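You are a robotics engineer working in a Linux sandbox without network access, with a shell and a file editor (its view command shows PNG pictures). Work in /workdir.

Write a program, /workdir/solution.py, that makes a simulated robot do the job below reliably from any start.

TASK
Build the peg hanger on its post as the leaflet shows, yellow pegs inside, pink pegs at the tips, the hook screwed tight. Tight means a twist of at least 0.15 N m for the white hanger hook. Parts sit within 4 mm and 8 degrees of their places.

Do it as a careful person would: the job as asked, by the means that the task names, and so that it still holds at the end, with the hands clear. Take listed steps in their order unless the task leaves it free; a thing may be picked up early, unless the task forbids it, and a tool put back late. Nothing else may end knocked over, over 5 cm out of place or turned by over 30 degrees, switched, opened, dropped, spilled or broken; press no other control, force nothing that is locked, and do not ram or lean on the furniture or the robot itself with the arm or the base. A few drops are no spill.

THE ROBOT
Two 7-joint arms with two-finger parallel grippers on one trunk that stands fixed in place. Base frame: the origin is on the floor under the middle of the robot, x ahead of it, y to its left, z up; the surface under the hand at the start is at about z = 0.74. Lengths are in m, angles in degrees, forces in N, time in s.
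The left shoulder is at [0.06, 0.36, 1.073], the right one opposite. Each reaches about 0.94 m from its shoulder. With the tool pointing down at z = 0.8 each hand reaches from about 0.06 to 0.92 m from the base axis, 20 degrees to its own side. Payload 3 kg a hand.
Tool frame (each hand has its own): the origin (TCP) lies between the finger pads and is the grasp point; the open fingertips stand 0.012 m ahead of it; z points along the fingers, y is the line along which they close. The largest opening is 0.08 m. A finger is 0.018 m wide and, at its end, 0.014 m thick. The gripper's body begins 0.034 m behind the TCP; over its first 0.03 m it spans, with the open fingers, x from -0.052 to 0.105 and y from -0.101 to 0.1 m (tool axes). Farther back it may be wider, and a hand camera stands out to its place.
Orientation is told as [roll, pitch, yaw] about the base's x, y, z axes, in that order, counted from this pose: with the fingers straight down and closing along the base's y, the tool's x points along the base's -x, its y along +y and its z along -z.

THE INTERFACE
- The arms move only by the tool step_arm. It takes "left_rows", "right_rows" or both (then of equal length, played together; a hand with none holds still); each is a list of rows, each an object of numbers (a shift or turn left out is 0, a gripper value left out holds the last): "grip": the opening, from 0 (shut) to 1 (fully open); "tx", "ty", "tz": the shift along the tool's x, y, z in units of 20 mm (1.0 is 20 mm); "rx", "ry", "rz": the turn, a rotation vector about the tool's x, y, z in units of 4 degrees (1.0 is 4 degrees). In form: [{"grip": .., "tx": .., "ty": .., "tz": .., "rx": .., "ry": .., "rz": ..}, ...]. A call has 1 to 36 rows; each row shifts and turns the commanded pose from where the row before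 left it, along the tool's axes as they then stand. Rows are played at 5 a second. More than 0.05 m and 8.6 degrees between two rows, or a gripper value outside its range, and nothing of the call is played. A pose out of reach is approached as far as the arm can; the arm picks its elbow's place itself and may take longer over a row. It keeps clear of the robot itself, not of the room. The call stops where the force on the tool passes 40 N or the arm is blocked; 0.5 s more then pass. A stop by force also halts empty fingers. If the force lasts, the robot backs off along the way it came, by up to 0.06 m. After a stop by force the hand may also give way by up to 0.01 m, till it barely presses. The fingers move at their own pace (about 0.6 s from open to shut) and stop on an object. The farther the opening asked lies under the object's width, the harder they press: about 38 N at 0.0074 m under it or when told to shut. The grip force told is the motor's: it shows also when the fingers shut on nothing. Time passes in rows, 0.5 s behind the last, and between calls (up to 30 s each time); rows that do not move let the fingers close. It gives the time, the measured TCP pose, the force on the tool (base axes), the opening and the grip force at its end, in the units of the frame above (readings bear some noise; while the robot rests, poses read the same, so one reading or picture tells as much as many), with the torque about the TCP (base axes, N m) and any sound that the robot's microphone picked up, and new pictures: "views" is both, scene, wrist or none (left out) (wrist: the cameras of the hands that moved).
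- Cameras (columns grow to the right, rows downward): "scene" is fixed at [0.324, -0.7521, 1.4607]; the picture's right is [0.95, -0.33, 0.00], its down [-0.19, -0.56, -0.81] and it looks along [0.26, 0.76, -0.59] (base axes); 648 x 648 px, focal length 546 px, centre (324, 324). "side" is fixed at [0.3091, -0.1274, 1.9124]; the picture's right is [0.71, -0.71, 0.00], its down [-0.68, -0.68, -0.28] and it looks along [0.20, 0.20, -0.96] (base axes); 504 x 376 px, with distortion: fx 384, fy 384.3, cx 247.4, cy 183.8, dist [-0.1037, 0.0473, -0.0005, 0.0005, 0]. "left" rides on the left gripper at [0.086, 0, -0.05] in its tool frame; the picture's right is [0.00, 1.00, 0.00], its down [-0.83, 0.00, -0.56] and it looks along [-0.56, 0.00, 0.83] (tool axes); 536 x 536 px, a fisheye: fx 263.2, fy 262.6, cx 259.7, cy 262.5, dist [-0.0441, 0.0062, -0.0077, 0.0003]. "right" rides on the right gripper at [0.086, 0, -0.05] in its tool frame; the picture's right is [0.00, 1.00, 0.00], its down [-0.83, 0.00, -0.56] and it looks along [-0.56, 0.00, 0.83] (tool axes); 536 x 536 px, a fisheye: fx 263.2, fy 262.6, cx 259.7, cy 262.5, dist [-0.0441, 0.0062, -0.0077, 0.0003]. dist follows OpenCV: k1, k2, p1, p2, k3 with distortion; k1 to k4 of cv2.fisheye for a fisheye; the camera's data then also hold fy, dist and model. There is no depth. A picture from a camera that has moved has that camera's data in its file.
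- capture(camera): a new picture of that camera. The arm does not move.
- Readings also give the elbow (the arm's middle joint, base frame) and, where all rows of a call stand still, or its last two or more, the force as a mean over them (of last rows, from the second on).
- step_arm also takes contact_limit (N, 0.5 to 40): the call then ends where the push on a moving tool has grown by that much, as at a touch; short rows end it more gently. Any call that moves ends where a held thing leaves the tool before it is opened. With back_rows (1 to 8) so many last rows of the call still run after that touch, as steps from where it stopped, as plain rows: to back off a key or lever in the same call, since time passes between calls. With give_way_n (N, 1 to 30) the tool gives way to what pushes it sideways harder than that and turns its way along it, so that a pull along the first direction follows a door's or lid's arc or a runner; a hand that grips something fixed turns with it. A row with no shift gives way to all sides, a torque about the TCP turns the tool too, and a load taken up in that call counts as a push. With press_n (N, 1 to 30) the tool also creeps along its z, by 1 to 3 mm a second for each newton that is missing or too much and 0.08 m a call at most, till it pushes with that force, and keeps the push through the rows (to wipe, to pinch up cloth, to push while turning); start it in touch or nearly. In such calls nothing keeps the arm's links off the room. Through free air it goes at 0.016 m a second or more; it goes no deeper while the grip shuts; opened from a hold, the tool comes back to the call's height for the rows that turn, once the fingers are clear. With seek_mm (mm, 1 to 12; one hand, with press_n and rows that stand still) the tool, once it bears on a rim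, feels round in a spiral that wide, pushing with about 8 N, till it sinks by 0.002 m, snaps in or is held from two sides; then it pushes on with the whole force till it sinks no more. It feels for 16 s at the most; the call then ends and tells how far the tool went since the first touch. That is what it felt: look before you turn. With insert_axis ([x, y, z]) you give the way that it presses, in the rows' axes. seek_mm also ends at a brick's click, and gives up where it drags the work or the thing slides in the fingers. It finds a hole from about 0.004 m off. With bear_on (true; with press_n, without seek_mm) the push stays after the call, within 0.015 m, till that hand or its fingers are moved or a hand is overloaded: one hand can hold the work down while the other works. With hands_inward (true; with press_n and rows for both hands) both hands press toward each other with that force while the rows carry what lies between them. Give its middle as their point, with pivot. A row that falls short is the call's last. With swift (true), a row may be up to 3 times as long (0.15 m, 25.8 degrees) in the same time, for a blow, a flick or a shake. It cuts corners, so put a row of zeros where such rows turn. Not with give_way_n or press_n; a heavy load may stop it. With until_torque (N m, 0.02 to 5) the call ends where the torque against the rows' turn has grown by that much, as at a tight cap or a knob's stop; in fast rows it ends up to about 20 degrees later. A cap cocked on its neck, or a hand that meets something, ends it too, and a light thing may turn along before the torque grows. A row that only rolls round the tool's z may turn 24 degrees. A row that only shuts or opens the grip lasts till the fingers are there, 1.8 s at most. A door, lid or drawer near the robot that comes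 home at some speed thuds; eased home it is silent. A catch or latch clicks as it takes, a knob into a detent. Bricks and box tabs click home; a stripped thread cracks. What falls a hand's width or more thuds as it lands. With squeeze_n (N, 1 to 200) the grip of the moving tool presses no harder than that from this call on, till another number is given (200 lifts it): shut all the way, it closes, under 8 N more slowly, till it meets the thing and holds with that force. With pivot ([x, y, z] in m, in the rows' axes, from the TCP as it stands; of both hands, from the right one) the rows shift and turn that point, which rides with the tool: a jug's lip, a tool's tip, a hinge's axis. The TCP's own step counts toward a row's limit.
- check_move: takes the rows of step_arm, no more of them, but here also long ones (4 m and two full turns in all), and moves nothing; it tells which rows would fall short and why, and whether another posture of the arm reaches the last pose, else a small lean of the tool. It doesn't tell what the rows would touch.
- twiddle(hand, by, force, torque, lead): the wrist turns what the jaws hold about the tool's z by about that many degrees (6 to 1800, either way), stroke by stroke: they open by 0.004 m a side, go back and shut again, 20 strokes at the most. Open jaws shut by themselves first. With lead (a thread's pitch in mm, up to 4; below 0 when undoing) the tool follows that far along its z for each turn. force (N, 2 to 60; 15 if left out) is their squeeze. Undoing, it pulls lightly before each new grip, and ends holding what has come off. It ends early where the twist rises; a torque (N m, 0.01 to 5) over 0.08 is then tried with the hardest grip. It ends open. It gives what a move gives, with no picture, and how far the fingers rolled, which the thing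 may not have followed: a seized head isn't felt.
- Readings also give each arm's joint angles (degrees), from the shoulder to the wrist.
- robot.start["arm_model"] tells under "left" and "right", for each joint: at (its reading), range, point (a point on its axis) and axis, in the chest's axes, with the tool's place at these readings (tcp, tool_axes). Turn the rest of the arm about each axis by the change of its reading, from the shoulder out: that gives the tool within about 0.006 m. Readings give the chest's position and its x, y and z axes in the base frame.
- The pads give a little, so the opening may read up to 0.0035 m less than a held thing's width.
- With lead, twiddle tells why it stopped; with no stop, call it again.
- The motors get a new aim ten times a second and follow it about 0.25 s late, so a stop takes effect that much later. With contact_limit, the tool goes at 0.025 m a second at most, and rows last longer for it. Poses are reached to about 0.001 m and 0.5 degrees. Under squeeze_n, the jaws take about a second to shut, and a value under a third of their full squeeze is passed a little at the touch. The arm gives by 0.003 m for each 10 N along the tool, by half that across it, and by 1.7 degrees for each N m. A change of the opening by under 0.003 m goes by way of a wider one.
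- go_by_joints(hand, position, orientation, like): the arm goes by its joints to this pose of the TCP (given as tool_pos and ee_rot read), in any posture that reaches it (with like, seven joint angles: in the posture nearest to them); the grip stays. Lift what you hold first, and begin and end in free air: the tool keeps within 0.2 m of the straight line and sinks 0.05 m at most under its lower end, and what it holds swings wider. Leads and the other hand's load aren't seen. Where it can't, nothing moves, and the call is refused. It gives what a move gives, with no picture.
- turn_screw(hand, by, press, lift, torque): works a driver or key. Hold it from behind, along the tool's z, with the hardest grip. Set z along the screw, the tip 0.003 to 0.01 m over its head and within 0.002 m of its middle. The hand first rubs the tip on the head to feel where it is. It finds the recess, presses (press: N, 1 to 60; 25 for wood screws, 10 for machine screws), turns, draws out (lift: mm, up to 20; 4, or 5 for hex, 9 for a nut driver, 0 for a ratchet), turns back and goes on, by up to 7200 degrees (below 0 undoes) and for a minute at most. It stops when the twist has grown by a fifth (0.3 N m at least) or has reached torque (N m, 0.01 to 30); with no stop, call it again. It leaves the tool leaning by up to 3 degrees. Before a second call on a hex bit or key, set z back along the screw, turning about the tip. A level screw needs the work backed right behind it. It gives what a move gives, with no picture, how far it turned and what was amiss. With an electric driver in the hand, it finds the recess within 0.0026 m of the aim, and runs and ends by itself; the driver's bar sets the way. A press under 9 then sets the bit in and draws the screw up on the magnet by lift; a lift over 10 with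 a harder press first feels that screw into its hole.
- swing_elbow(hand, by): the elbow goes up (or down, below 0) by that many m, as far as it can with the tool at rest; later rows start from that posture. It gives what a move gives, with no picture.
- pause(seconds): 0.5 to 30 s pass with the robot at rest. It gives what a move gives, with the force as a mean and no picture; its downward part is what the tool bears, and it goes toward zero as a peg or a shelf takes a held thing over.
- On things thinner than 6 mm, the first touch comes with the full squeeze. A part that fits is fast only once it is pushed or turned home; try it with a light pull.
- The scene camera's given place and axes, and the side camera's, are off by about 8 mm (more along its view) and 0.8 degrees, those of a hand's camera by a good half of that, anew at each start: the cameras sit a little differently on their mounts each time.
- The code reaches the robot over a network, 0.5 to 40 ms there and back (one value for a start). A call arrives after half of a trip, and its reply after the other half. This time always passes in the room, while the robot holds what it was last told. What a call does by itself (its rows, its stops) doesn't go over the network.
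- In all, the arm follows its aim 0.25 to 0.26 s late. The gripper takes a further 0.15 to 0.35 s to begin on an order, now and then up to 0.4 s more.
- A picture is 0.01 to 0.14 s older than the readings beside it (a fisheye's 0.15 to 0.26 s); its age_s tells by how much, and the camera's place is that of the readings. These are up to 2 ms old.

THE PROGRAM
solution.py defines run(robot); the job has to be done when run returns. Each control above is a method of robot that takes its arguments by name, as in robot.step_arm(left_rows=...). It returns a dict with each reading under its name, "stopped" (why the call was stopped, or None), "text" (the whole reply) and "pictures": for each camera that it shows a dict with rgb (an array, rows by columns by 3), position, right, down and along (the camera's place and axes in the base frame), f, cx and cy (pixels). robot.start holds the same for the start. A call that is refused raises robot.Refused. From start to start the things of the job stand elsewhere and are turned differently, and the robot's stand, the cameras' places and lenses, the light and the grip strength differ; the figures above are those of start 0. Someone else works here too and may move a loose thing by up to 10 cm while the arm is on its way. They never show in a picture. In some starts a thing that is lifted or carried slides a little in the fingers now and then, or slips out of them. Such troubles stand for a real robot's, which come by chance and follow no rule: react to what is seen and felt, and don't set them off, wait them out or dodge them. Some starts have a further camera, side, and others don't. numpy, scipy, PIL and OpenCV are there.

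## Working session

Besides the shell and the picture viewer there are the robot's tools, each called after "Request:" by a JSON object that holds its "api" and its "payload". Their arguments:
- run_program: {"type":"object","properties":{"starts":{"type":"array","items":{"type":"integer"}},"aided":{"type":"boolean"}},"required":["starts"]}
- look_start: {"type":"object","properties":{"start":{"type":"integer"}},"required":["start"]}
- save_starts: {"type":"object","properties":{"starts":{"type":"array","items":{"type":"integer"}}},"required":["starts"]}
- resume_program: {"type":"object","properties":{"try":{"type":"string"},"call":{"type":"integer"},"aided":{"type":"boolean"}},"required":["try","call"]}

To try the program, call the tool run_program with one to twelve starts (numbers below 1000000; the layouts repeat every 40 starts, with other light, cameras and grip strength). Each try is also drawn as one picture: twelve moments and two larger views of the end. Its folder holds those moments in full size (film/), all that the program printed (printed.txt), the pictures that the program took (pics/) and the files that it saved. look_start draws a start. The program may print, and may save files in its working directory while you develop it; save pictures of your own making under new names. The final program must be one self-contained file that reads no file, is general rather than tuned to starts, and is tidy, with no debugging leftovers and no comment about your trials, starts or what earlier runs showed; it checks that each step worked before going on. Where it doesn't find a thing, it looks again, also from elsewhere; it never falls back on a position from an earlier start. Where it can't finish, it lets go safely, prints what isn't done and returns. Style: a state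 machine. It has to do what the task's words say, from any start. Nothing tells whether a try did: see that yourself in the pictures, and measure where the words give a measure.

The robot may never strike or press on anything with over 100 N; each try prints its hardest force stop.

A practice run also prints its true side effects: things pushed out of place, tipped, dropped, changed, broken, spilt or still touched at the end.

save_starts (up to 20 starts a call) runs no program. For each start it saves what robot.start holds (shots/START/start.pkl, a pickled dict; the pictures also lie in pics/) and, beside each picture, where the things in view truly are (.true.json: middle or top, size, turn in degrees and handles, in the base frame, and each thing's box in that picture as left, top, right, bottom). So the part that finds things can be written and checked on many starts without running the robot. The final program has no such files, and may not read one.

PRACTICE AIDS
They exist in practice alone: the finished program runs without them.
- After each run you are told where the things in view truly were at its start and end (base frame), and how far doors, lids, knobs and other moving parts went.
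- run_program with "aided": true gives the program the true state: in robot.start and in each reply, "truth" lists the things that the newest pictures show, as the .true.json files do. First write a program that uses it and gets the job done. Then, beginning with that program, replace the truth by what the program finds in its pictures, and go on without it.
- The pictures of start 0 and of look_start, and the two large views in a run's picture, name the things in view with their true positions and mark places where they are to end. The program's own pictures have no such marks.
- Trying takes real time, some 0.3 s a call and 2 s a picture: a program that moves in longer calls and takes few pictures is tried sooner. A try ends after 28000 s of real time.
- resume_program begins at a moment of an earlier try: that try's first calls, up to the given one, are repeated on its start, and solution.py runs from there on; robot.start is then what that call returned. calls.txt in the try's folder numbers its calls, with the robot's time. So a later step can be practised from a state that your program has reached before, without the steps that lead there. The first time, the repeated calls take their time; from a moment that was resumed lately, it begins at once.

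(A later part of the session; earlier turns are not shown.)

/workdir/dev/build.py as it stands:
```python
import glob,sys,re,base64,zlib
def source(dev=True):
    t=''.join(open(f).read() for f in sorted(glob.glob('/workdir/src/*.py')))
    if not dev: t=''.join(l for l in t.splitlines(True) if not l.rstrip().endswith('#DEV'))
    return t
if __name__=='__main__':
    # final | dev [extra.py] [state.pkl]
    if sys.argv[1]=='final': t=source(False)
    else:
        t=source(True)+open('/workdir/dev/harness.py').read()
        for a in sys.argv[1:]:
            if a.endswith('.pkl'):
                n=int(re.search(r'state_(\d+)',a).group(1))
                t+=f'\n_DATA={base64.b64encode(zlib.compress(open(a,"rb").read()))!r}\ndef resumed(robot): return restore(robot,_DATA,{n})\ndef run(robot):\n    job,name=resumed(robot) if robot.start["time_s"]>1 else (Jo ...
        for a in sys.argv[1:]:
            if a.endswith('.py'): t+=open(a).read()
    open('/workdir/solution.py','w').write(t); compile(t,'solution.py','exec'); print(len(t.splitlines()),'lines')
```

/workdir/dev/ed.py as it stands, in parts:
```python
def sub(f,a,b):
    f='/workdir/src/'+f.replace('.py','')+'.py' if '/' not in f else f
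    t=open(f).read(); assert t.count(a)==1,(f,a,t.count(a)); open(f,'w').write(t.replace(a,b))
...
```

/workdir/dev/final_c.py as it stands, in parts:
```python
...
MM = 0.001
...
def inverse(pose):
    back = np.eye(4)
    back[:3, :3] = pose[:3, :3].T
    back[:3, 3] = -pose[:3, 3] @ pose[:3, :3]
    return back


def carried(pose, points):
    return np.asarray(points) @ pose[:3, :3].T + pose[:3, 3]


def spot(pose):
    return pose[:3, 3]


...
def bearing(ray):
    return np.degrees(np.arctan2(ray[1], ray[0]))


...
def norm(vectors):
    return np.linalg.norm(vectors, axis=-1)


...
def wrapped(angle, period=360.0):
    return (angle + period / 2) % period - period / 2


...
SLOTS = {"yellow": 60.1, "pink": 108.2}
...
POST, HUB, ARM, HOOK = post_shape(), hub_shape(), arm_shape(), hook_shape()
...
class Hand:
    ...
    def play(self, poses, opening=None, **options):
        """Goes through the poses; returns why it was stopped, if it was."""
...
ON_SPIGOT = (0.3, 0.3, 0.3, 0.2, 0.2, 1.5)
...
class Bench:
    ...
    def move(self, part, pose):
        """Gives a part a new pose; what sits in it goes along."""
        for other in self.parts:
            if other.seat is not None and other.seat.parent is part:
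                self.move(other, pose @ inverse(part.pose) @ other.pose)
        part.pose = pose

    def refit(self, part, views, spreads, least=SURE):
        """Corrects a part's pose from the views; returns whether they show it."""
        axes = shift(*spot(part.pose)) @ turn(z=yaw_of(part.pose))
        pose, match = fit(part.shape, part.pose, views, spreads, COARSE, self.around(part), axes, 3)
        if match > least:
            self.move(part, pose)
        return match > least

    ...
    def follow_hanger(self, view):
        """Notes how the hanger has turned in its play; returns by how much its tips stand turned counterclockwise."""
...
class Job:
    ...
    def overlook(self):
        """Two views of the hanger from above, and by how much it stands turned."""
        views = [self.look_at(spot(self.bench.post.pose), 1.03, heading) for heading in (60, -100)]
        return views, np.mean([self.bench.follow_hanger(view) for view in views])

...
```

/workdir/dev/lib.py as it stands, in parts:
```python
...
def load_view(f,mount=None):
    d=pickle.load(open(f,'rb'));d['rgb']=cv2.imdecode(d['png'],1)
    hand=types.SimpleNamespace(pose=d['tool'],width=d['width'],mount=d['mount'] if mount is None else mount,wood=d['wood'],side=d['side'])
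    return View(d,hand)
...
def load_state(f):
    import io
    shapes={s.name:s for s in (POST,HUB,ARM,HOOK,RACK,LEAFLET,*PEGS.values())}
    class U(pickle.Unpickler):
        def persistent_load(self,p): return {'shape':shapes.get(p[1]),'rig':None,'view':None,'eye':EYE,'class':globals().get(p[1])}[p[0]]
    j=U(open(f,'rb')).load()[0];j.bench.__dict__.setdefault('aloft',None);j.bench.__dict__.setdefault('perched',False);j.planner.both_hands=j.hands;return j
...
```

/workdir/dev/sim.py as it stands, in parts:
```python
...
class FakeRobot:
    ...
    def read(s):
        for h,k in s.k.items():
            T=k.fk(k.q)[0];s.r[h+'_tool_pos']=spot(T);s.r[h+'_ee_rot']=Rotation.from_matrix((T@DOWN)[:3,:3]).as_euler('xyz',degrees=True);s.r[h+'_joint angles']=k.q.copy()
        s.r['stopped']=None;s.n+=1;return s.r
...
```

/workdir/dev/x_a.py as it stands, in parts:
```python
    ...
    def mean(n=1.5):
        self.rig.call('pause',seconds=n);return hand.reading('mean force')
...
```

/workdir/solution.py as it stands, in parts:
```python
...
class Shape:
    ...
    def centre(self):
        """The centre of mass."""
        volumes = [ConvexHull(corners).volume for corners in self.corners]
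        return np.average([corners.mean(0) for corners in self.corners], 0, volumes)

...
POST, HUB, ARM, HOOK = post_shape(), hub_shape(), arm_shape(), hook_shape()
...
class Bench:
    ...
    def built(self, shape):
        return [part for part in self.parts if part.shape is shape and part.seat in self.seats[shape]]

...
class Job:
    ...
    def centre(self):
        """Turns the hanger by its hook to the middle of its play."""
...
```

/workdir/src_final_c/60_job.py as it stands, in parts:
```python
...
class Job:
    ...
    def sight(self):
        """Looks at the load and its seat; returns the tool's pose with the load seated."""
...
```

View /workdir/pics/ends043.png

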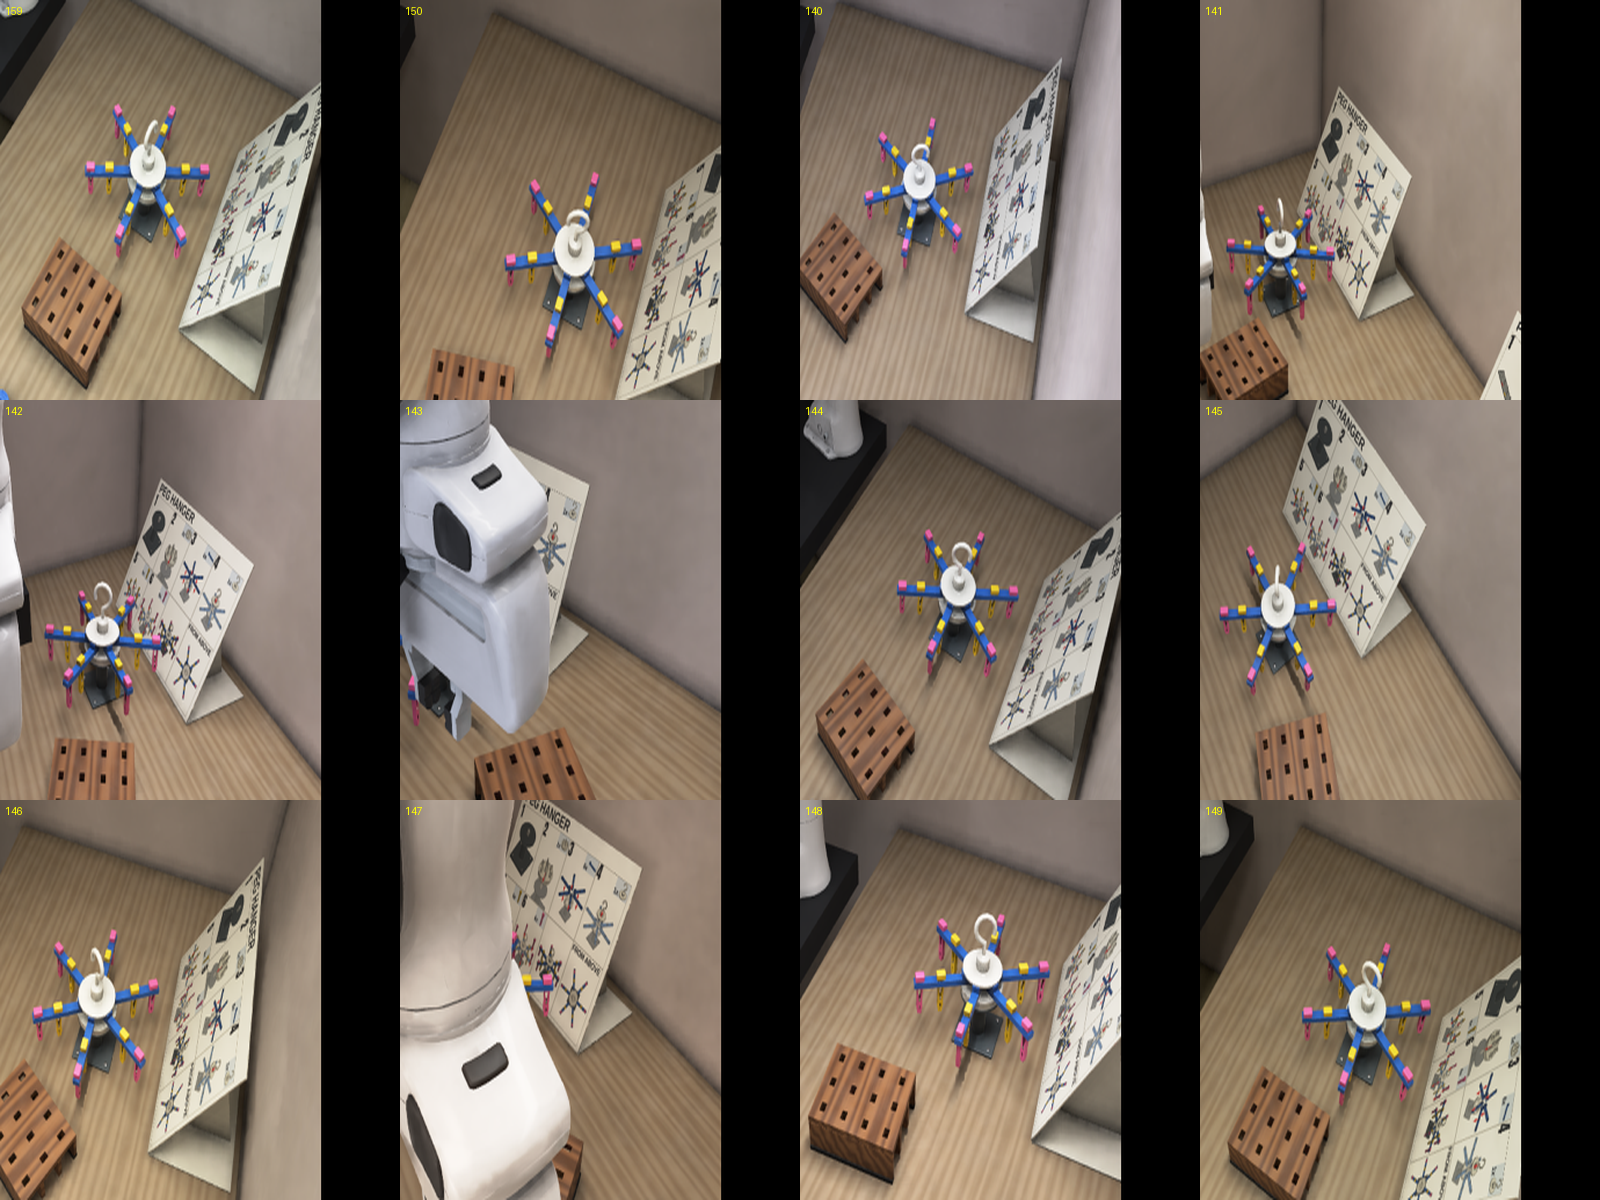

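```bash
cd /workdir; sed -n 2440,2605p solution.py
python - <<'E'
from PIL import Image,ImageDraw
import glob
W=Image.new('RGB',(3*536,536))
for i,s in enumerate([143,147,140]):
    f=sorted(glob.glob(f'/workdir/runs/043_start{s}/pics/*.png'),key=lambda f:int(f.split('/')[-1].split('_')[0]))[-1]
    im=Image.open(f).convert('RGB');ImageDraw.Draw(im).text((5,5),f'{s} {f[-14:]}',fill='yellow');W.paste(im,(i*536,0))
W.save('/workdir/pics/ends043b.png')
E
```

```text
        views, _ = self.overlook()
        for arm in self.bench.built(ARM):
            if not (self.bench.refit(arm, views, SEATED) and arm.seat.holds(arm)):
                self.lose(arm)
                raise Setback("an arm has left its tab")
        self.arms_checked = True
        return self.choose

    def ring_grasp(self, hand, height=0.0):
        """The upright grasp of the hook that leaves the most room to turn it clockwise."""
        pose = self.bench.built(HOOK)[0].pose
        upright = raised(shift(*spot(pose)) @ turn(z=yaw_of(pose)), height)
        tools = [hand.eased(upright @ grasp.tool) for grasp in grasps_of(HOOK) if grasp.cost == 0]
        return min(tools, key=lambda tool: abs(hand.wrist(tool)[1] - ROLL_LIMIT + 100))

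    def reach_hook(self):
        hand = min(self.hands, key=lambda hand: hand.strain(self.ring_grasp(hand, HOVER)))
        self.use(hand)
        self.travel(self.ring_grasp(hand, HOVER), RING_OPENING)
        self.bench.tell_heading(self.bench.built(HOOK)[0], hand.look())
        hand.go(self.ring_grasp(hand, HOVER))
        if hand.feel(self.ring_grasp(hand), 5 * MM, 4):
            raise Setback("the fingers touched something beside the hook")
        self.tries = 0
        return self.grip_hook

    def grip_hook(self):
        hand, hook = self.hand, self.bench.built(HOOK)[0]
        if not self.bench.refit(hook, [hand.look()], (1, 1, 1.5, 1, 1, 3), 0.4):
            if not self.tight:
                self.lose(hook)
            raise Setback("the hook is not seen where it was")
        hand.settle(self.ring_grasp(hand), tolerance=0.4 * MM)
        hand.grip(0.0)
        if not 6 * MM < hand.width < 11 * MM:
            hand.grip(RING_OPENING)
            raise Setback("the fingers missed the hook")
        hand.load, hand.hold = hook, inverse(hand.pose) @ hook.pose
        return self.centre if self.tight else self.stroke

    def stroke(self):
        """Turns the hook as far as the wrist goes, or until it is tight."""
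        hand, left = self.hand, self.bench.thread_left()
        angle = min(180, hand.wrist(hand.pose)[1] + ROLL_LIMIT - 15)
        self.tries += 1
        if self.tries > 14:
            raise Setback("the hook does not screw down")
        if hand.roll(angle, 15 if left > 2.5 else 5, press_n=3, until_torque=0.2):
            if left > 4:
                hand.roll(-min(90, ROLL_LIMIT - hand.wrist(hand.pose)[1]), 10, press_n=2)
                raise Setback("the hook binds on its thread")
            for _ in range(8):
                hand.roll(1.5, 1.5)
                if hand.reading("ft_torque")[2] > TIGHT:
                    self.tight = True
                    hand.roll(-5, 2.5)
                    return self.centre
        hand.unload()
        self.bench.plumb_hook()
        hand.aim = hand.pose
        hand.grip(RING_OPENING)
        hand.roll(hand.wrist(hand.aim)[1] - hand.wrist(self.ring_grasp(hand))[1], 23)
        return self.grip_hook

    def centre(self):
        """Turns the hanger by its hook to the middle of its play."""
        hand = self.hand
        for _ in range(4):
            view = hand.look()
            hook = hand.load.pose
            twist = self.bench.follow_hanger(view)
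            hand.load.pose = hook
            if abs(twist) < 0.3:
                break
            hand.roll(twist, 2)
        self.let_go(RING_OPENING)
        self.bench.plumb_hook()
        return self.choose

    # ------------------------------------------------------------ ending

    def inspect(self):
        """Looks the hanger over: every peg in its slot, and the arms over their places."""
        views, twist = self.overlook()
        for peg in [part for shape in PEGS.values() for part in self.bench.built(shape)]:
            if not (self.bench.shows_peg(peg.seat, views) is peg.shape
                    or self.bench.refit(peg, views, SEATED, SURE + 0.1) and peg.seat.holds(peg)):
                self.lose(peg)
                raise Setback(f"a {peg.shape.name} has left its slot")
        if abs(twist) > 0.6 and self.setbacks < PATIENCE:
            self.setbacks += PATIENCE // 3
            return self.reach_hook
        self.park()
        print("The hanger is built.")
        return None

    def park(self):
        for hand in self.hands:
            self.hand = hand
            with contextlib.suppress(*MISHAPS):
                if hand.active:
                    self.travel(PARKS[hand.side])

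    def recover(self):
        """Gets the hand free and empty, and takes the job up again."""
        hand, move, self.move, self.arms_checked = self.hand, self.move, None, False
        hand.aim = hand.pose
        if hand.load is not None and hand.load is self.bench.aloft:
            if not hand.has_dropped:
                return self.rehang
            self.let_go(RING_OPENING)
            return self.find_hanger
        if hand.has_dropped:
            self.lose(hand.unload())
            hand.grip(0.03)
        elif move is not None and move.part in self.bench.parts:
            self.planner.shunned.append((move.goal if hand.load else move.part.pose) @ move.grasp.tool)
        if hand.load is not None and hand.load.seat is not None:
            self.let_go(RING_OPENING)
        self.rise()
        if hand.load is not None:
            self.move = self.planner.way_out(hand, self.bench.spare_holes(hand.load.shape))
            return self.carry if self.move else self.give_up
        if self.bench.post is None:
            return self.survey
        return self.calibrate if self.uncalibrated else self.search

    def rise(self):
        """Backs straight up out of a tight spot."""
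        hand = self.hand
        space = self.bench.space(hand.load)
        for _ in range(4):
            above = raised(hand.aim, 0.015)
            if space.travel_gap(hand, hand.aim, hand.width) > 0.012 or hand.feel(above, 5 * MM, 6):
                break

    def give_up(self):
        """Sets down what is held, takes the hands away and tells what is not done."""
        hand = self.hand
        hand.aim = hand.pose
        unseated = hand.load is not None and hand.load.seat is None
        with contextlib.suppress(*MISHAPS):
            self.rise()
            move = unseated and self.planner.way_out(hand, [])
            if move:
                self.travel(raised(move.goal @ move.grasp.tool, 0.02))
        with contextlib.suppress(*MISHAPS):
            if unseated:
                hand.feel(raised(hand.aim, TABLE - hand.load.shape.bottom(hand.pose @ hand.hold)), 5 * MM, 3)
        with contextlib.suppress(*MISHAPS):
            if hand.load is not None:
                self.let_go(min(hand.width + SPARE_OPENING, FULL_OPENING))
        if self.bench.aloft and self.rehanging.hand.load:
            return self.rehang
        if self.bench.aloft:
            self.bench.forget(self.bench.built(HUB)[0])
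        self.park()
        undone = [f"{count - len(self.bench.built(shape))} x {shape.name} not placed"
                  for shape, count in STEPS.items() if len(self.bench.built(shape)) < count]
        print("Not done:", ", ".join(undone + ["hook not screwed tight"] * (not self.tight)) or "the last check")
        return None


def run(robot):
    job = Job(robot)
    job.run(job.survey)
```

View /workdir/pics/ends043b.png

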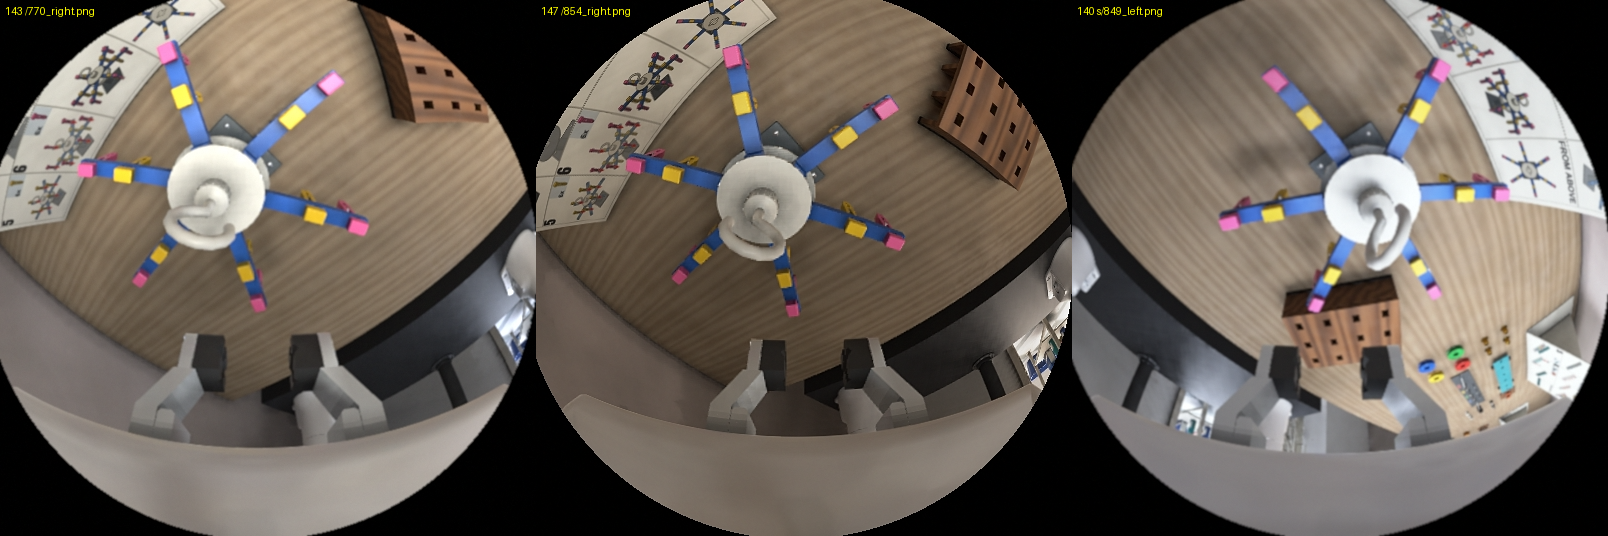

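```bash
cd /workdir; grep -n "def follow_hanger" -A32 solution.py; grep -n "def overlook" -A14 solution.py; grep -n "def holds" -A14 solution.py; grep -n "def refit" -A16 solution.py; grep -n "def choose" -A32 solution.py; grep -n "def move(" -A14 solution.py
```

```text
1634:    def follow_hanger(self, view):
1635-        """Notes how the hanger has turned in its play; returns by how much its tips stand turned counterclockwise."""
1636-        hub, arms = self.built(HUB)[0], self.built(ARM)
1637-        sight = spot(view.camera) - spot(hub.pose)
1638-        if sight[2] < 0.07 or norm(sight[:2]) > 0.3:
1639-            return 0.0
1640-        if not arms:
1641-            self.refit(hub, [view], ON_SPIGOT)
1642-            return 0.0
1643-        face = stacked(np.concatenate([oblong(4, 14, x) for x in (30, 42, 78, 90, 118)]), [9.8]) * MM
1644-        points = carried(inverse(hub.pose), np.concatenate([carried(arm.pose, face) for arm in arms]))
1645-        poses = [hub.pose @ turn(z=yaw) for yaw in np.arange(-9, 9.1, 0.5)]
1646-        scores = [view.likeness("blue", view.project(carried(pose, points))[None]).sum() for pose in poses]
1647-        before, tips = hub.pose, []
1648-        self.move(hub, poses[gaussian_filter1d(scores, 1.5).argmax()])
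1649-        for arm in arms:
1650-            pegs = [peg for peg in self.built(PEGS["pink"]) if peg.seat.parent is arm]
1651-            if pegs and self.refit(pegs[0], [view], (2, 2, 0.5, 0.5, 0.5, 2), 0.6):
1652-                tips.append(spot(pegs[0].pose))
1653-            elif not pegs and self.refit(arm, [view], ON_HANGER, 0.6):
1654-                tips.append(carried(arm.pose, [SLOTS["pink"] * MM, 0, 0]))
1655-        if not tips:
1656-            self.move(hub, before)
1657-            return 0.0
1658-        twists = wrapped(bearing(carried(inverse(self.seats[HUB][0].pose), tips).T), 60)
1659-        return twists.mean()
1660-
1661-    def follow_arm(self, arm, seat, view):
1662-        """Notes how the hub has turned while an arm was put on."""
1663-        twist = yaw_of(inverse(seat.pose) @ arm.pose)
1664-        if 1.5 < abs(twist) < 10:
1665-            self.move(seat.parent, seat.parent.pose @ turn(z=twist))
1666-        self.refit(seat.parent, [view], ON_SPIGOT)
2433:    def overlook(self):
2434-        """Two views of the hanger from above, and by how much it stands turned."""
2435-        views = [self.look_at(spot(self.bench.post.pose), 1.03, heading) for heading in (60, -100)]
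2436-        return views, np.mean([self.bench.follow_hanger(view) for view in views])
2437-
2438-    def check_arms(self):
2439-        """Sees that every arm is home, before the hook locks them."""
2440-        views, _ = self.overlook()
2441-        for arm in self.bench.built(ARM):
2442-            if not (self.bench.refit(arm, views, SEATED) and arm.seat.holds(arm)):
2443-                self.lose(arm)
2444-                raise Setback("an arm has left its tab")
2445-        self.arms_checked = True
2446-        return self.choose
2447-
1514:    def holds(self, part):
1515-        """Whether a part is all the way in."""
1516-        relative = inverse(self.pose) @ part.pose
1517-        return norm(spot(relative)[:2]) < 3 * MM and spot(relative)[2] < 3 * MM and lean_of(relative) < 6
1518-
1519-
1520-class Bench:
1521-    """The room, the post, the rack, the parts and their seats, as far as they are known.
1522-
1523-    While the hanger is lifted off the post, it counts as one thing (aloft) and its parts keep their poses.
1524-    It is perched if it has come to rest on top of the spigot instead of over it.
1525-    """
1526-
1527-    def __init__(self):
1528-        self.walls, self.post, self.rack, self.aloft = np.array([2.0, 2.0]), None, None, None
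1601:    def refit(self, part, views, spreads, least=SURE):
1602-        """Corrects a part's pose from the views; returns whether they show it."""
1603-        axes = shift(*spot(part.pose)) @ turn(z=yaw_of(part.pose))
1604-        pose, match = fit(part.shape, part.pose, views, spreads, COARSE, self.around(part), axes, 3)
1605-        if match > least:
1606-            self.move(part, pose)
1607-        return match > least
1608-
1609-    def tell_side_up(self, arm, view):
1610-        """An arm on its back looks much like an upright one; gives it the pose that matches better."""
1611-        fits = [fit(ARM, pose, [view], LYING, COARSE, self.around(arm), shift(*spot(pose)), 1)
1612-                for pose in (arm.pose, arm.pose @ OVERTURNED)]
1613-        if fits[1][1] > max(fits[0][1] + 0.04, SURE):
1614-            arm.pose = fits[1][0]
1615-
1616-    def tell_heading(self, hook, view):
1617-        """The hook's disc looks the same from all sides; gives it the heading at which its ring matches best."""
--
1627:    def refit_rack(self, view):
1628-        others = [thing for thing in self.around(self.rack) if thing.seat not in self.holes]
1629-        pose, match = fit(self.rack_top(), self.rack.pose, [view], (3, 3, 0.3, 0, 0, 2), COARSE, others, rounds=3)
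1630-        if match > 0.4:
1631-            self.move(self.rack, pose)
1632-        return match > 0.4
1633-
1634-    def follow_hanger(self, view):
1635-        """Notes how the hanger has turned in its play; returns by how much its tips stand turned counterclockwise."""
1636-        hub, arms = self.built(HUB)[0], self.built(ARM)
1637-        sight = spot(view.camera) - spot(hub.pose)
1638-        if sight[2] < 0.07 or norm(sight[:2]) > 0.3:
1639-            return 0.0
1640-        if not arms:
1641-            self.refit(hub, [view], ON_SPIGOT)
1642-            return 0.0
1643-        face = stacked(np.concatenate([oblong(4, 14, x) for x in (30, 42, 78, 90, 118)]), [9.8]) * MM
2168:    def choose(self):
2169-        shape, self.move = self.bench.next_shape(), None
2170-        if self.bench.perched:
2171-            self.move = self.planner.turning(shape)
2172-            return self.approach if self.move and self.setbacks <= PATIENCE else self.give_up
2173-        if self.bench.built(HOOK) and not self.tight:
2174-            return self.reach_hook
2175-        if shape is None:
2176-            return self.inspect
2177-        if shape is HOOK and not (self.arms_checked or self.bench.aloft):
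2178-            return self.check_arms
2179-        if self.bench.aloft:
2180-            self.move = self.planner.clearing(shape) if self.setbacks <= PATIENCE else None
2181-            if self.move is None:
2182-                return self.rehang
2183-        elif not self.bench.loose(shape):
2184-            self.places = [np.add(corner, 0.01 * self.setbacks - 0.03) for corner in CORNERS]
2185-            self.setbacks += PATIENCE // 2
2186-            raise Setback(f"no {shape.name} is in sight")
2187-        elif shape in PEGS.values() and self.bench.rack is not None and not self.towed:
2188-            self.move = self.planner.tow()
2189-        self.move = self.move or self.planner.next_move(shape) or self.planner.turning(shape)
2190-        if self.move is None or self.setbacks > PATIENCE:
2191-            print(f"There is no way to bring the next {shape.name}.")
2192-            return self.give_up
2193-        if isinstance(self.move, Drag):
2194-            return self.drag
2195-        return self.approach
2196-
2197-    def approach(self):
2198-        """Hovers over the part and sees whether it lies where it was seen."""
2199-        hand, part, grasp = self.move[1:4]
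2200-        self.use(hand)
1594:    def move(self, part, pose):
1595-        """Gives a part a new pose; what sits in it goes along."""
1596-        for other in self.parts:
1597-            if other.seat is not None and other.seat.parent is part:
1598-                self.move(other, pose @ inverse(part.pose) @ other.pose)
1599-        part.pose = pose
1600-
1601-    def refit(self, part, views, spreads, least=SURE):
1602-        """Corrects a part's pose from the views; returns whether they show it."""
1603-        axes = shift(*spot(part.pose)) @ turn(z=yaw_of(part.pose))
1604-        pose, match = fit(part.shape, part.pose, views, spreads, COARSE, self.around(part), axes, 3)
1605-        if match > least:
1606-            self.move(part, pose)
1607-        return match > least
1608-
```

```bash
cd /workdir; export OMP_NUM_THREADS=1 OPENBLAS_NUM_THREADS=1; grep -n "follow_hanger\|overlook" src/*; sed -n 18,55p src/60_job.py
PYTHONPATH=dev python - <<'E'
from ed import *
sub('55_model','''        """Notes how the hanger has turned in its play; returns by how much its tips stand turned counterclockwise."""''','''        """Notes how the hanger has turned in its play; returns the counterclockwise twist of each arm's tip in view."""''')
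sub('55_model','''norm(sight[:2]) > 0.3:
            return 0.0
        if not arms:
            self.refit(hub, [view], ON_SPIGOT)
            return 0.0
''','''norm(sight[:2]) > 0.3:
            return {}
        if not arms:
            self.refit(hub, [view], ON_SPIGOT)
            return {}
''')
sub('55_model','before, tips = hub.pose, []','before, tips = hub.pose, {}')
sub('55_model','tips.append(spot(pegs[0].pose))','tips[arm] = spot(pegs[0].pose)')
sub('55_model','tips.append(carried(arm.pose, [SLOTS["pink"] * MM, 0, 0]))','tips[arm] = carried(arm.pose, [SLOTS["pink"] * MM, 0, 0])')
sub('55_model','''            self.move(hub, before)
            return 0.0
        twists = wrapped(bearing(carried(inverse(self.seats[HUB][0].pose), tips).T), 60)
        return twists.mean()
''','''            self.move(hub, before)
        return {arm: wrapped(bearing(carried(inverse(self.seats[HUB][0].pose), tip)), 60) for arm, tip in tips.items()}
''')
sub('60_job','''        """Two views of the hanger from above, and by how much it stands turned."""''','''        """Two views of the hanger from above, and its twist: midway between those of its two most twisted tips."""''')
sub('60_job','''        return views, np.mean([self.bench.follow_hanger(view) for view in views])
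''','''        seen = [self.bench.follow_hanger(view) for view in views]
        twists = {arm: np.mean([each[arm] for each in seen if arm in each]) for arm in set().union(*seen)}
        middle = (min(twists.values(), default=0) + max(twists.values(), default=0)) / 2
        self.splays = {arm: twist - middle for arm, twist in twists.items()}
        return views, middle
''')
sub('60_job','''            twist = self.bench.follow_hanger(view)
''','''            twists = self.bench.follow_hanger(view)
            twist = np.mean([twists[arm] - self.splays.get(arm, 0) for arm in twists] or [0])
''')
sub('60_job','''        """Turns the hanger by its hook to the middle of its play."""''','''        """Turns the hanger by its hook, within its play, so that the tips come nearest to their places."""''')
sub('60_job','if abs(twist) > 0.6 and','if abs(twist) > 0.4 and')
E
grep -n "follow_hanger" -A3 src/60_job.py; ls -d runs/0[23]*_start* | tail -30 | while read d; do ls $d/state_*inspect* 2>/dev/null; done | tail -5; grep -n "def load_state" -A14 dev/lib.py; grep -n "^def .*view" dev/lib.py
```

```text
src/55_model.py:161:    def follow_hanger(self, view):
src/55_model.py:248:            self.follow_hanger(views[-1])
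src/60_job.py:227:            self.bench.follow_hanger(view)
src/60_job.py:289:            self.bench.follow_hanger(view)
src/60_job.py:374:            self.bench.follow_hanger(view)
src/60_job.py:395:    def overlook(self):
src/60_job.py:398:        return views, np.mean([self.bench.follow_hanger(view) for view in views])
src/60_job.py:402:        views, _ = self.overlook()
src/60_job.py:474:            twist = self.bench.follow_hanger(view)
src/60_job.py:487:        views, twist = self.overlook()


class Job:
    """Each state is a method that returns the next state; a setback leads to recover."""

    def __init__(self, robot):
        self.rig, self.bench = Rig(robot), Bench()
        self.hands = [Hand(self.rig, side) for side in PARKS]
        self.hand, self.planner = self.hands[0], Planner(self.bench, self.hands)
        self.views, self.places, self.uncalibrated = [], [], self.hands[::-1]
        self.move, self.rehanging, self.tight, self.towed, self.tries = None, None, False, False, 0
        self.setbacks, self.progress, self.arms_checked = 0, 0, False

    def run(self, state):
        while state is not None:
            checkpoint(self, state)  #DEV
            try:
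                state = state()
            except MISHAPS as setback:
                print(f"Setback: {setback}.")
                log("SETBACK", state.__name__, setback, "" if isinstance(setback, Setback) else "EXCEPTION " + __import__("traceback").format_exc())  #DEV
                self.setbacks += 1
                state = self.recover if self.setbacks <= PATIENCE else self.give_up

    # ------------------------------------------------------------ getting about

    def use(self, hand):
        """Makes a hand the working one and parks the other, if that is empty."""
        for other in self.planner.hands:
            if other is not hand and other.active:
                self.hand = other
                self.travel(PARKS[other.side])
            other.active = other is hand
        self.hand = hand

    def travel(self, goal, opening=None):
        self.hand.travel(self.bench.space(self.hand.load), goal, opening)

227:            self.bench.follow_hanger(view)
228-        return min(seat.poses(part.shape), key=lambda pose: apart(pose, goal)[1]) @ inverse(hand.hold)
229-
230-    def has_swung(self):
--
289:            self.bench.follow_hanger(view)
290-        seen = self.bench.refit(part, [view], SEATED, SURE + 0.05)
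291-        if seen and part.shape is ARM:
292-            self.bench.follow_arm(part, seat, view)
--
374:            self.bench.follow_hanger(view)
375-        return self.search
376-
377-    def tow(self):
--
398:        return views, np.mean([self.bench.follow_hanger(view) for view in views])
399-
400-    def check_arms(self):
401-        """Sees that every arm is home, before the hook locks them."""
--
474:            twist = self.bench.follow_hanger(view)
475-            hand.load.pose = hook
476-            if abs(twist) < 0.3:
477-                break
runs/035_start25/state_0719_inspect.pkl
runs/035_start27/state_0690_inspect.pkl
runs/039_start69/state_0764_inspect.pkl
runs/039_start69/state_0787_inspect.pkl
runs/039_start70/state_0929_inspect.pkl
59:def load_state(f):
60-    import io
61-    shapes={s.name:s for s in (POST,HUB,ARM,HOOK,RACK,LEAFLET,*PEGS.values())}
62-    class U(pickle.Unpickler):
63-        def persistent_load(self,p): return {'shape':shapes.get(p[1]),'rig':None,'view':None,'eye':EYE,'class':globals().get(p[1])}[p[0]]
64-    j=U(open(f,'rb')).load()[0];j.bench.__dict__.setdefault('aloft',None);j.bench.__dict__.setdefault('perched',False);j.planner.both_hands=j.hands;return j
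65-def state_at(run,call):
66-    return load_state(max(f for f in glob.glob(run+'/state_*.pkl') if int(f.split('state_')[1][:4])<=call))
67-def checkpoint(*a): pass
10:def start_views(k):
23:def old_views(run):
29:def overlay(view,shape,pose,size=440,pad=14,others=(),text=''):
44:def load_view(f,mount=None):
48:def run_views(run): return [load_view(f) for f in sorted(glob.glob(run+'/view_*.pkl'))]Traceback (most recent call last):
  File "<stdin>", line 17, in <module>
  File "/workdir/dev/ed.py", line 3, in sub
    t=open(f).read(); assert t.count(a)==1,(f,a,t.count(a)); open(f,'w').write(t.replace(a,b))
                             ^^^^^^^^^^^^^
AssertionError: ('/workdir/src/55_model.py', '            self.move(hub, before)\n            return 0.0\n        twists = wrapped(bearing(carried(inverse(self.seats[HUB][0].pose), tips).T), 60)\n        return twists.mean()\n', 0)
```

```bash
cd /workdir; export OMP_NUM_THREADS=1 OPENBLAS_NUM_THREADS=1; sed -n 180,190p src/55_model.py
PYTHONPATH=dev python - <<'E'
from ed import *
f='/workdir/src/55_model.py';t=open(f).read()
a=t.index('            self.move(hub, before)\n');b=t.index('        return twists.mean()\n')+len('        return twists.mean()\n')
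t=t[:a]+'''            self.move(hub, before)
        return {arm: wrapped(bearing(carried(inverse(self.seats[HUB][0].pose), tip)), 60) for arm, tip in tips.items()}
'''+t[b:]
open(f,'w').write(t)
sub('60_job','''        """Two views of the hanger from above, and by how much it stands turned."""''','''        """Two views of the hanger from above, and its twist: midway between those of its two most twisted tips."""''')
sub('60_job','''        return views, np.mean([self.bench.follow_hanger(view) for view in views])
''','''        seen = [self.bench.follow_hanger(view) for view in views]
        twists = {arm: np.mean([each[arm] for each in seen if arm in each]) for arm in set().union(*seen)}
        middle = (min(twists.values(), default=0) + max(twists.values(), default=0)) / 2
        self.splays = {arm: twist - middle for arm, twist in twists.items()}
        return views, middle
''')
sub('60_job','''            twist = self.bench.follow_hanger(view)
''','''            twists = self.bench.follow_hanger(view)
            twist = np.mean([twists[arm] - self.splays.get(arm, 0) for arm in twists] or [0])
''')
sub('60_job','''        """Turns the hanger by its hook to the middle of its play."""''','''        """Turns the hanger by its hook, within its play, so that the tips come nearest to their places."""''')
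sub('60_job','if abs(twist) > 0.6 and','if abs(twist) > 0.4 and')
sub('60_job','self.setbacks, self.progress, self.arms_checked = 0, 0, False','self.setbacks, self.progress, self.arms_checked, self.splays = 0, 0, False, {}')
E
cat > dev/t76.py <<'E'
from lib import *
import os
for f in sys.argv[1:]:
    j=load_state(f);r=os.path.dirname(f);n=int(f.split('state_')[1][:4])
    fs=[v for v in sorted(glob.glob(r+'/view_*.pkl')) if int(os.path.basename(v).split('_')[1][:4])>n][:2]
    vs=iter([load_view(v) for v in fs]);j.look_at=lambda *a:next(vs)
    _,m=j.overlook();print(f,round(m,2),np.round(sorted(j.splays.values()),2))
E
ls runs/039_start69/view_* | tail -4; python dev/t76.py runs/035_start25/state_0719_inspect.pkl runs/035_start27/state_0690_inspect.pkl runs/039_start69/state_0764_inspect.pkl runs/039_start69/state_0787_inspect.pkl runs/039_start70/state_0929_inspect.pkl
python dev/build.py final; python dev/unused.py; awk 'length>120' solution.py; diff dev/final_c.py solution.py
```

```text
            elif not pegs and self.refit(arm, [view], ON_HANGER, 0.6):
                tips[arm] = carried(arm.pose, [SLOTS["pink"] * MM, 0, 0])
        if not tips:
            self.move(hub, before)
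            return 0.0
        twists = wrapped(bearing(carried(inverse(self.seats[HUB][0].pose), tips).T), 60)
        log("  twist", np.round(twists, 1))  #DEV
        return twists.mean()

    def follow_arm(self, arm, seat, view):
        """Notes how the hub has turned while an arm was put on."""
runs/039_start69/view_103.pkl
runs/039_start69/view_104.pkl
runs/039_start69/view_105.pkl
runs/039_start69/view_106.pkl
2608 lines
unused turn_hanger 2377
[]
1635c1635
<         """Notes how the hanger has turned in its play; returns by how much its tips stand turned counterclockwise."""
---
>         """Notes how the hanger has turned in its play; returns the counterclockwise twist of each arm's tip in view."""
1639c1639
<             return 0.0
---
>             return {}
1642c1642
<             return 0.0
---
>             return {}
1647c1647
<         before, tips = hub.pose, []
---
>         before, tips = hub.pose, {}
1652c1652
<                 tips.append(spot(pegs[0].pose))
---
>                 tips[arm] = spot(pegs[0].pose)
1654c1654
<                 tips.append(carried(arm.pose, [SLOTS["pink"] * MM, 0, 0]))
---
>                 tips[arm] = carried(arm.pose, [SLOTS["pink"] * MM, 0, 0])
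1657,1659c1657
<             return 0.0
<         twists = wrapped(bearing(carried(inverse(self.seats[HUB][0].pose), tips).T), 60)
<         return twists.mean()
---
>         return {arm: wrapped(bearing(carried(inverse(self.seats[HUB][0].pose), tip)), 60) for arm, tip in tips.items()}
2078c2076
<         self.setbacks, self.progress, self.arms_checked = 0, 0, False
---
>         self.setbacks, self.progress, self.arms_checked, self.splays = 0, 0, False, {}
2434c2432
<         """Two views of the hanger from above, and by how much it stands turned."""
---
>         """Two views of the hanger from above, and its twist: midway between those of its two most twisted tips."""
2436c2434,2438
<         return views, np.mean([self.bench.follow_hanger(view) for view in views])
---
>         seen = [self.bench.follow_hanger(view) for view in views]
>         twists = {arm: np.mean([each[arm] for each in seen if arm in each]) for arm in set().union(*seen)}
>         middle = (min(twists.values(), default=0) + max(twists.values(), default=0)) / 2
>         self.splays = {arm: twist - middle for arm, twist in twists.items()}
>         return views, middle
2505c2507
<         """Turns the hanger by its hook to the middle of its play."""
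---
>         """Turns the hanger by its hook, within its play, so that the tips come nearest to their places."""
2510c2512,2513
<             twist = self.bench.follow_hanger(view)
---
>             twists = self.bench.follow_hanger(view)
>             twist = np.mean([twists[arm] - self.splays.get(arm, 0) for arm in twists] or [0])
2529c2532
<         if abs(twist) > 0.6 and self.setbacks < PATIENCE:
---
>         if abs(twist) > 0.4 and self.setbacks < PATIENCE:
Traceback (most recent call last):
  File "/workdir/dev/t76.py", line 5, in <module>
    fs=[v for v in sorted(glob.glob(r+'/view_*.pkl')) if int(os.path.basename(v).split('_')[1][:4])>n][:2]
                                                         ~~~^^^^^^^^^^^^^^^^^^^^^^^^^^^^^^^^^^^^^^^
ValueError: invalid literal for int() with base 10: '001.'
```

```bash
cd /workdir; export OMP_NUM_THREADS=1 OPENBLAS_NUM_THREADS=1
cat > dev/t76.py <<'E'
from lib import *
import os
for f in sys.argv[1:]:
    j=load_state(f);r=os.path.dirname(f)
    fs=sorted(glob.glob(r+'/view_*.pkl'))[-2:]
    V=[load_view(v) for v in fs];vs=iter(V);j.look_at=lambda *a:next(vs)
    _,m=j.overlook();print(f,round(m,2),np.round(sorted(j.splays.values()),2))
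    rolls=[];hook=j.bench.built(HOOK)[0]
    j.hand=types.SimpleNamespace(look=lambda:V[0],load=hook,roll=lambda a,s:rolls.append(round(float(a),2)));j.let_go=lambda o:None
    print('  ',j.centre().__name__,rolls)
E
timeout 60 python dev/t76.py runs/035_start25/state_0719_inspect.pkl runs/035_start27/state_0690_inspect.pkl runs/039_start69/state_0787_inspect.pkl runs/039_start70/state_0929_inspect.pkl; sed -n 44,47p dev/lib.py; cp solution.py dev/final_d.py
```

```text
runs/035_start25/state_0719_inspect.pkl 0.17 [-0.55 -0.27 -0.01  0.3   0.31  0.55]
   choose []
runs/035_start27/state_0690_inspect.pkl -0.13 [-0.5   0.22  0.3   0.45  0.49  0.5 ]
   choose []
runs/039_start69/state_0787_inspect.pkl -0.25 [-0.4  -0.11  0.08  0.19  0.34  0.4 ]
   choose []
runs/039_start70/state_0929_inspect.pkl -0.04 [-0.53 -0.41 -0.22  0.03  0.15  0.53]
   choose []
def load_view(f,mount=None):
    d=pickle.load(open(f,'rb'));d['rgb']=cv2.imdecode(d['png'],1)
    hand=types.SimpleNamespace(pose=d['tool'],width=d['width'],mount=d['mount'] if mount is None else mount,wood=d['wood'],side=d['side'])
    return View(d,hand)
```

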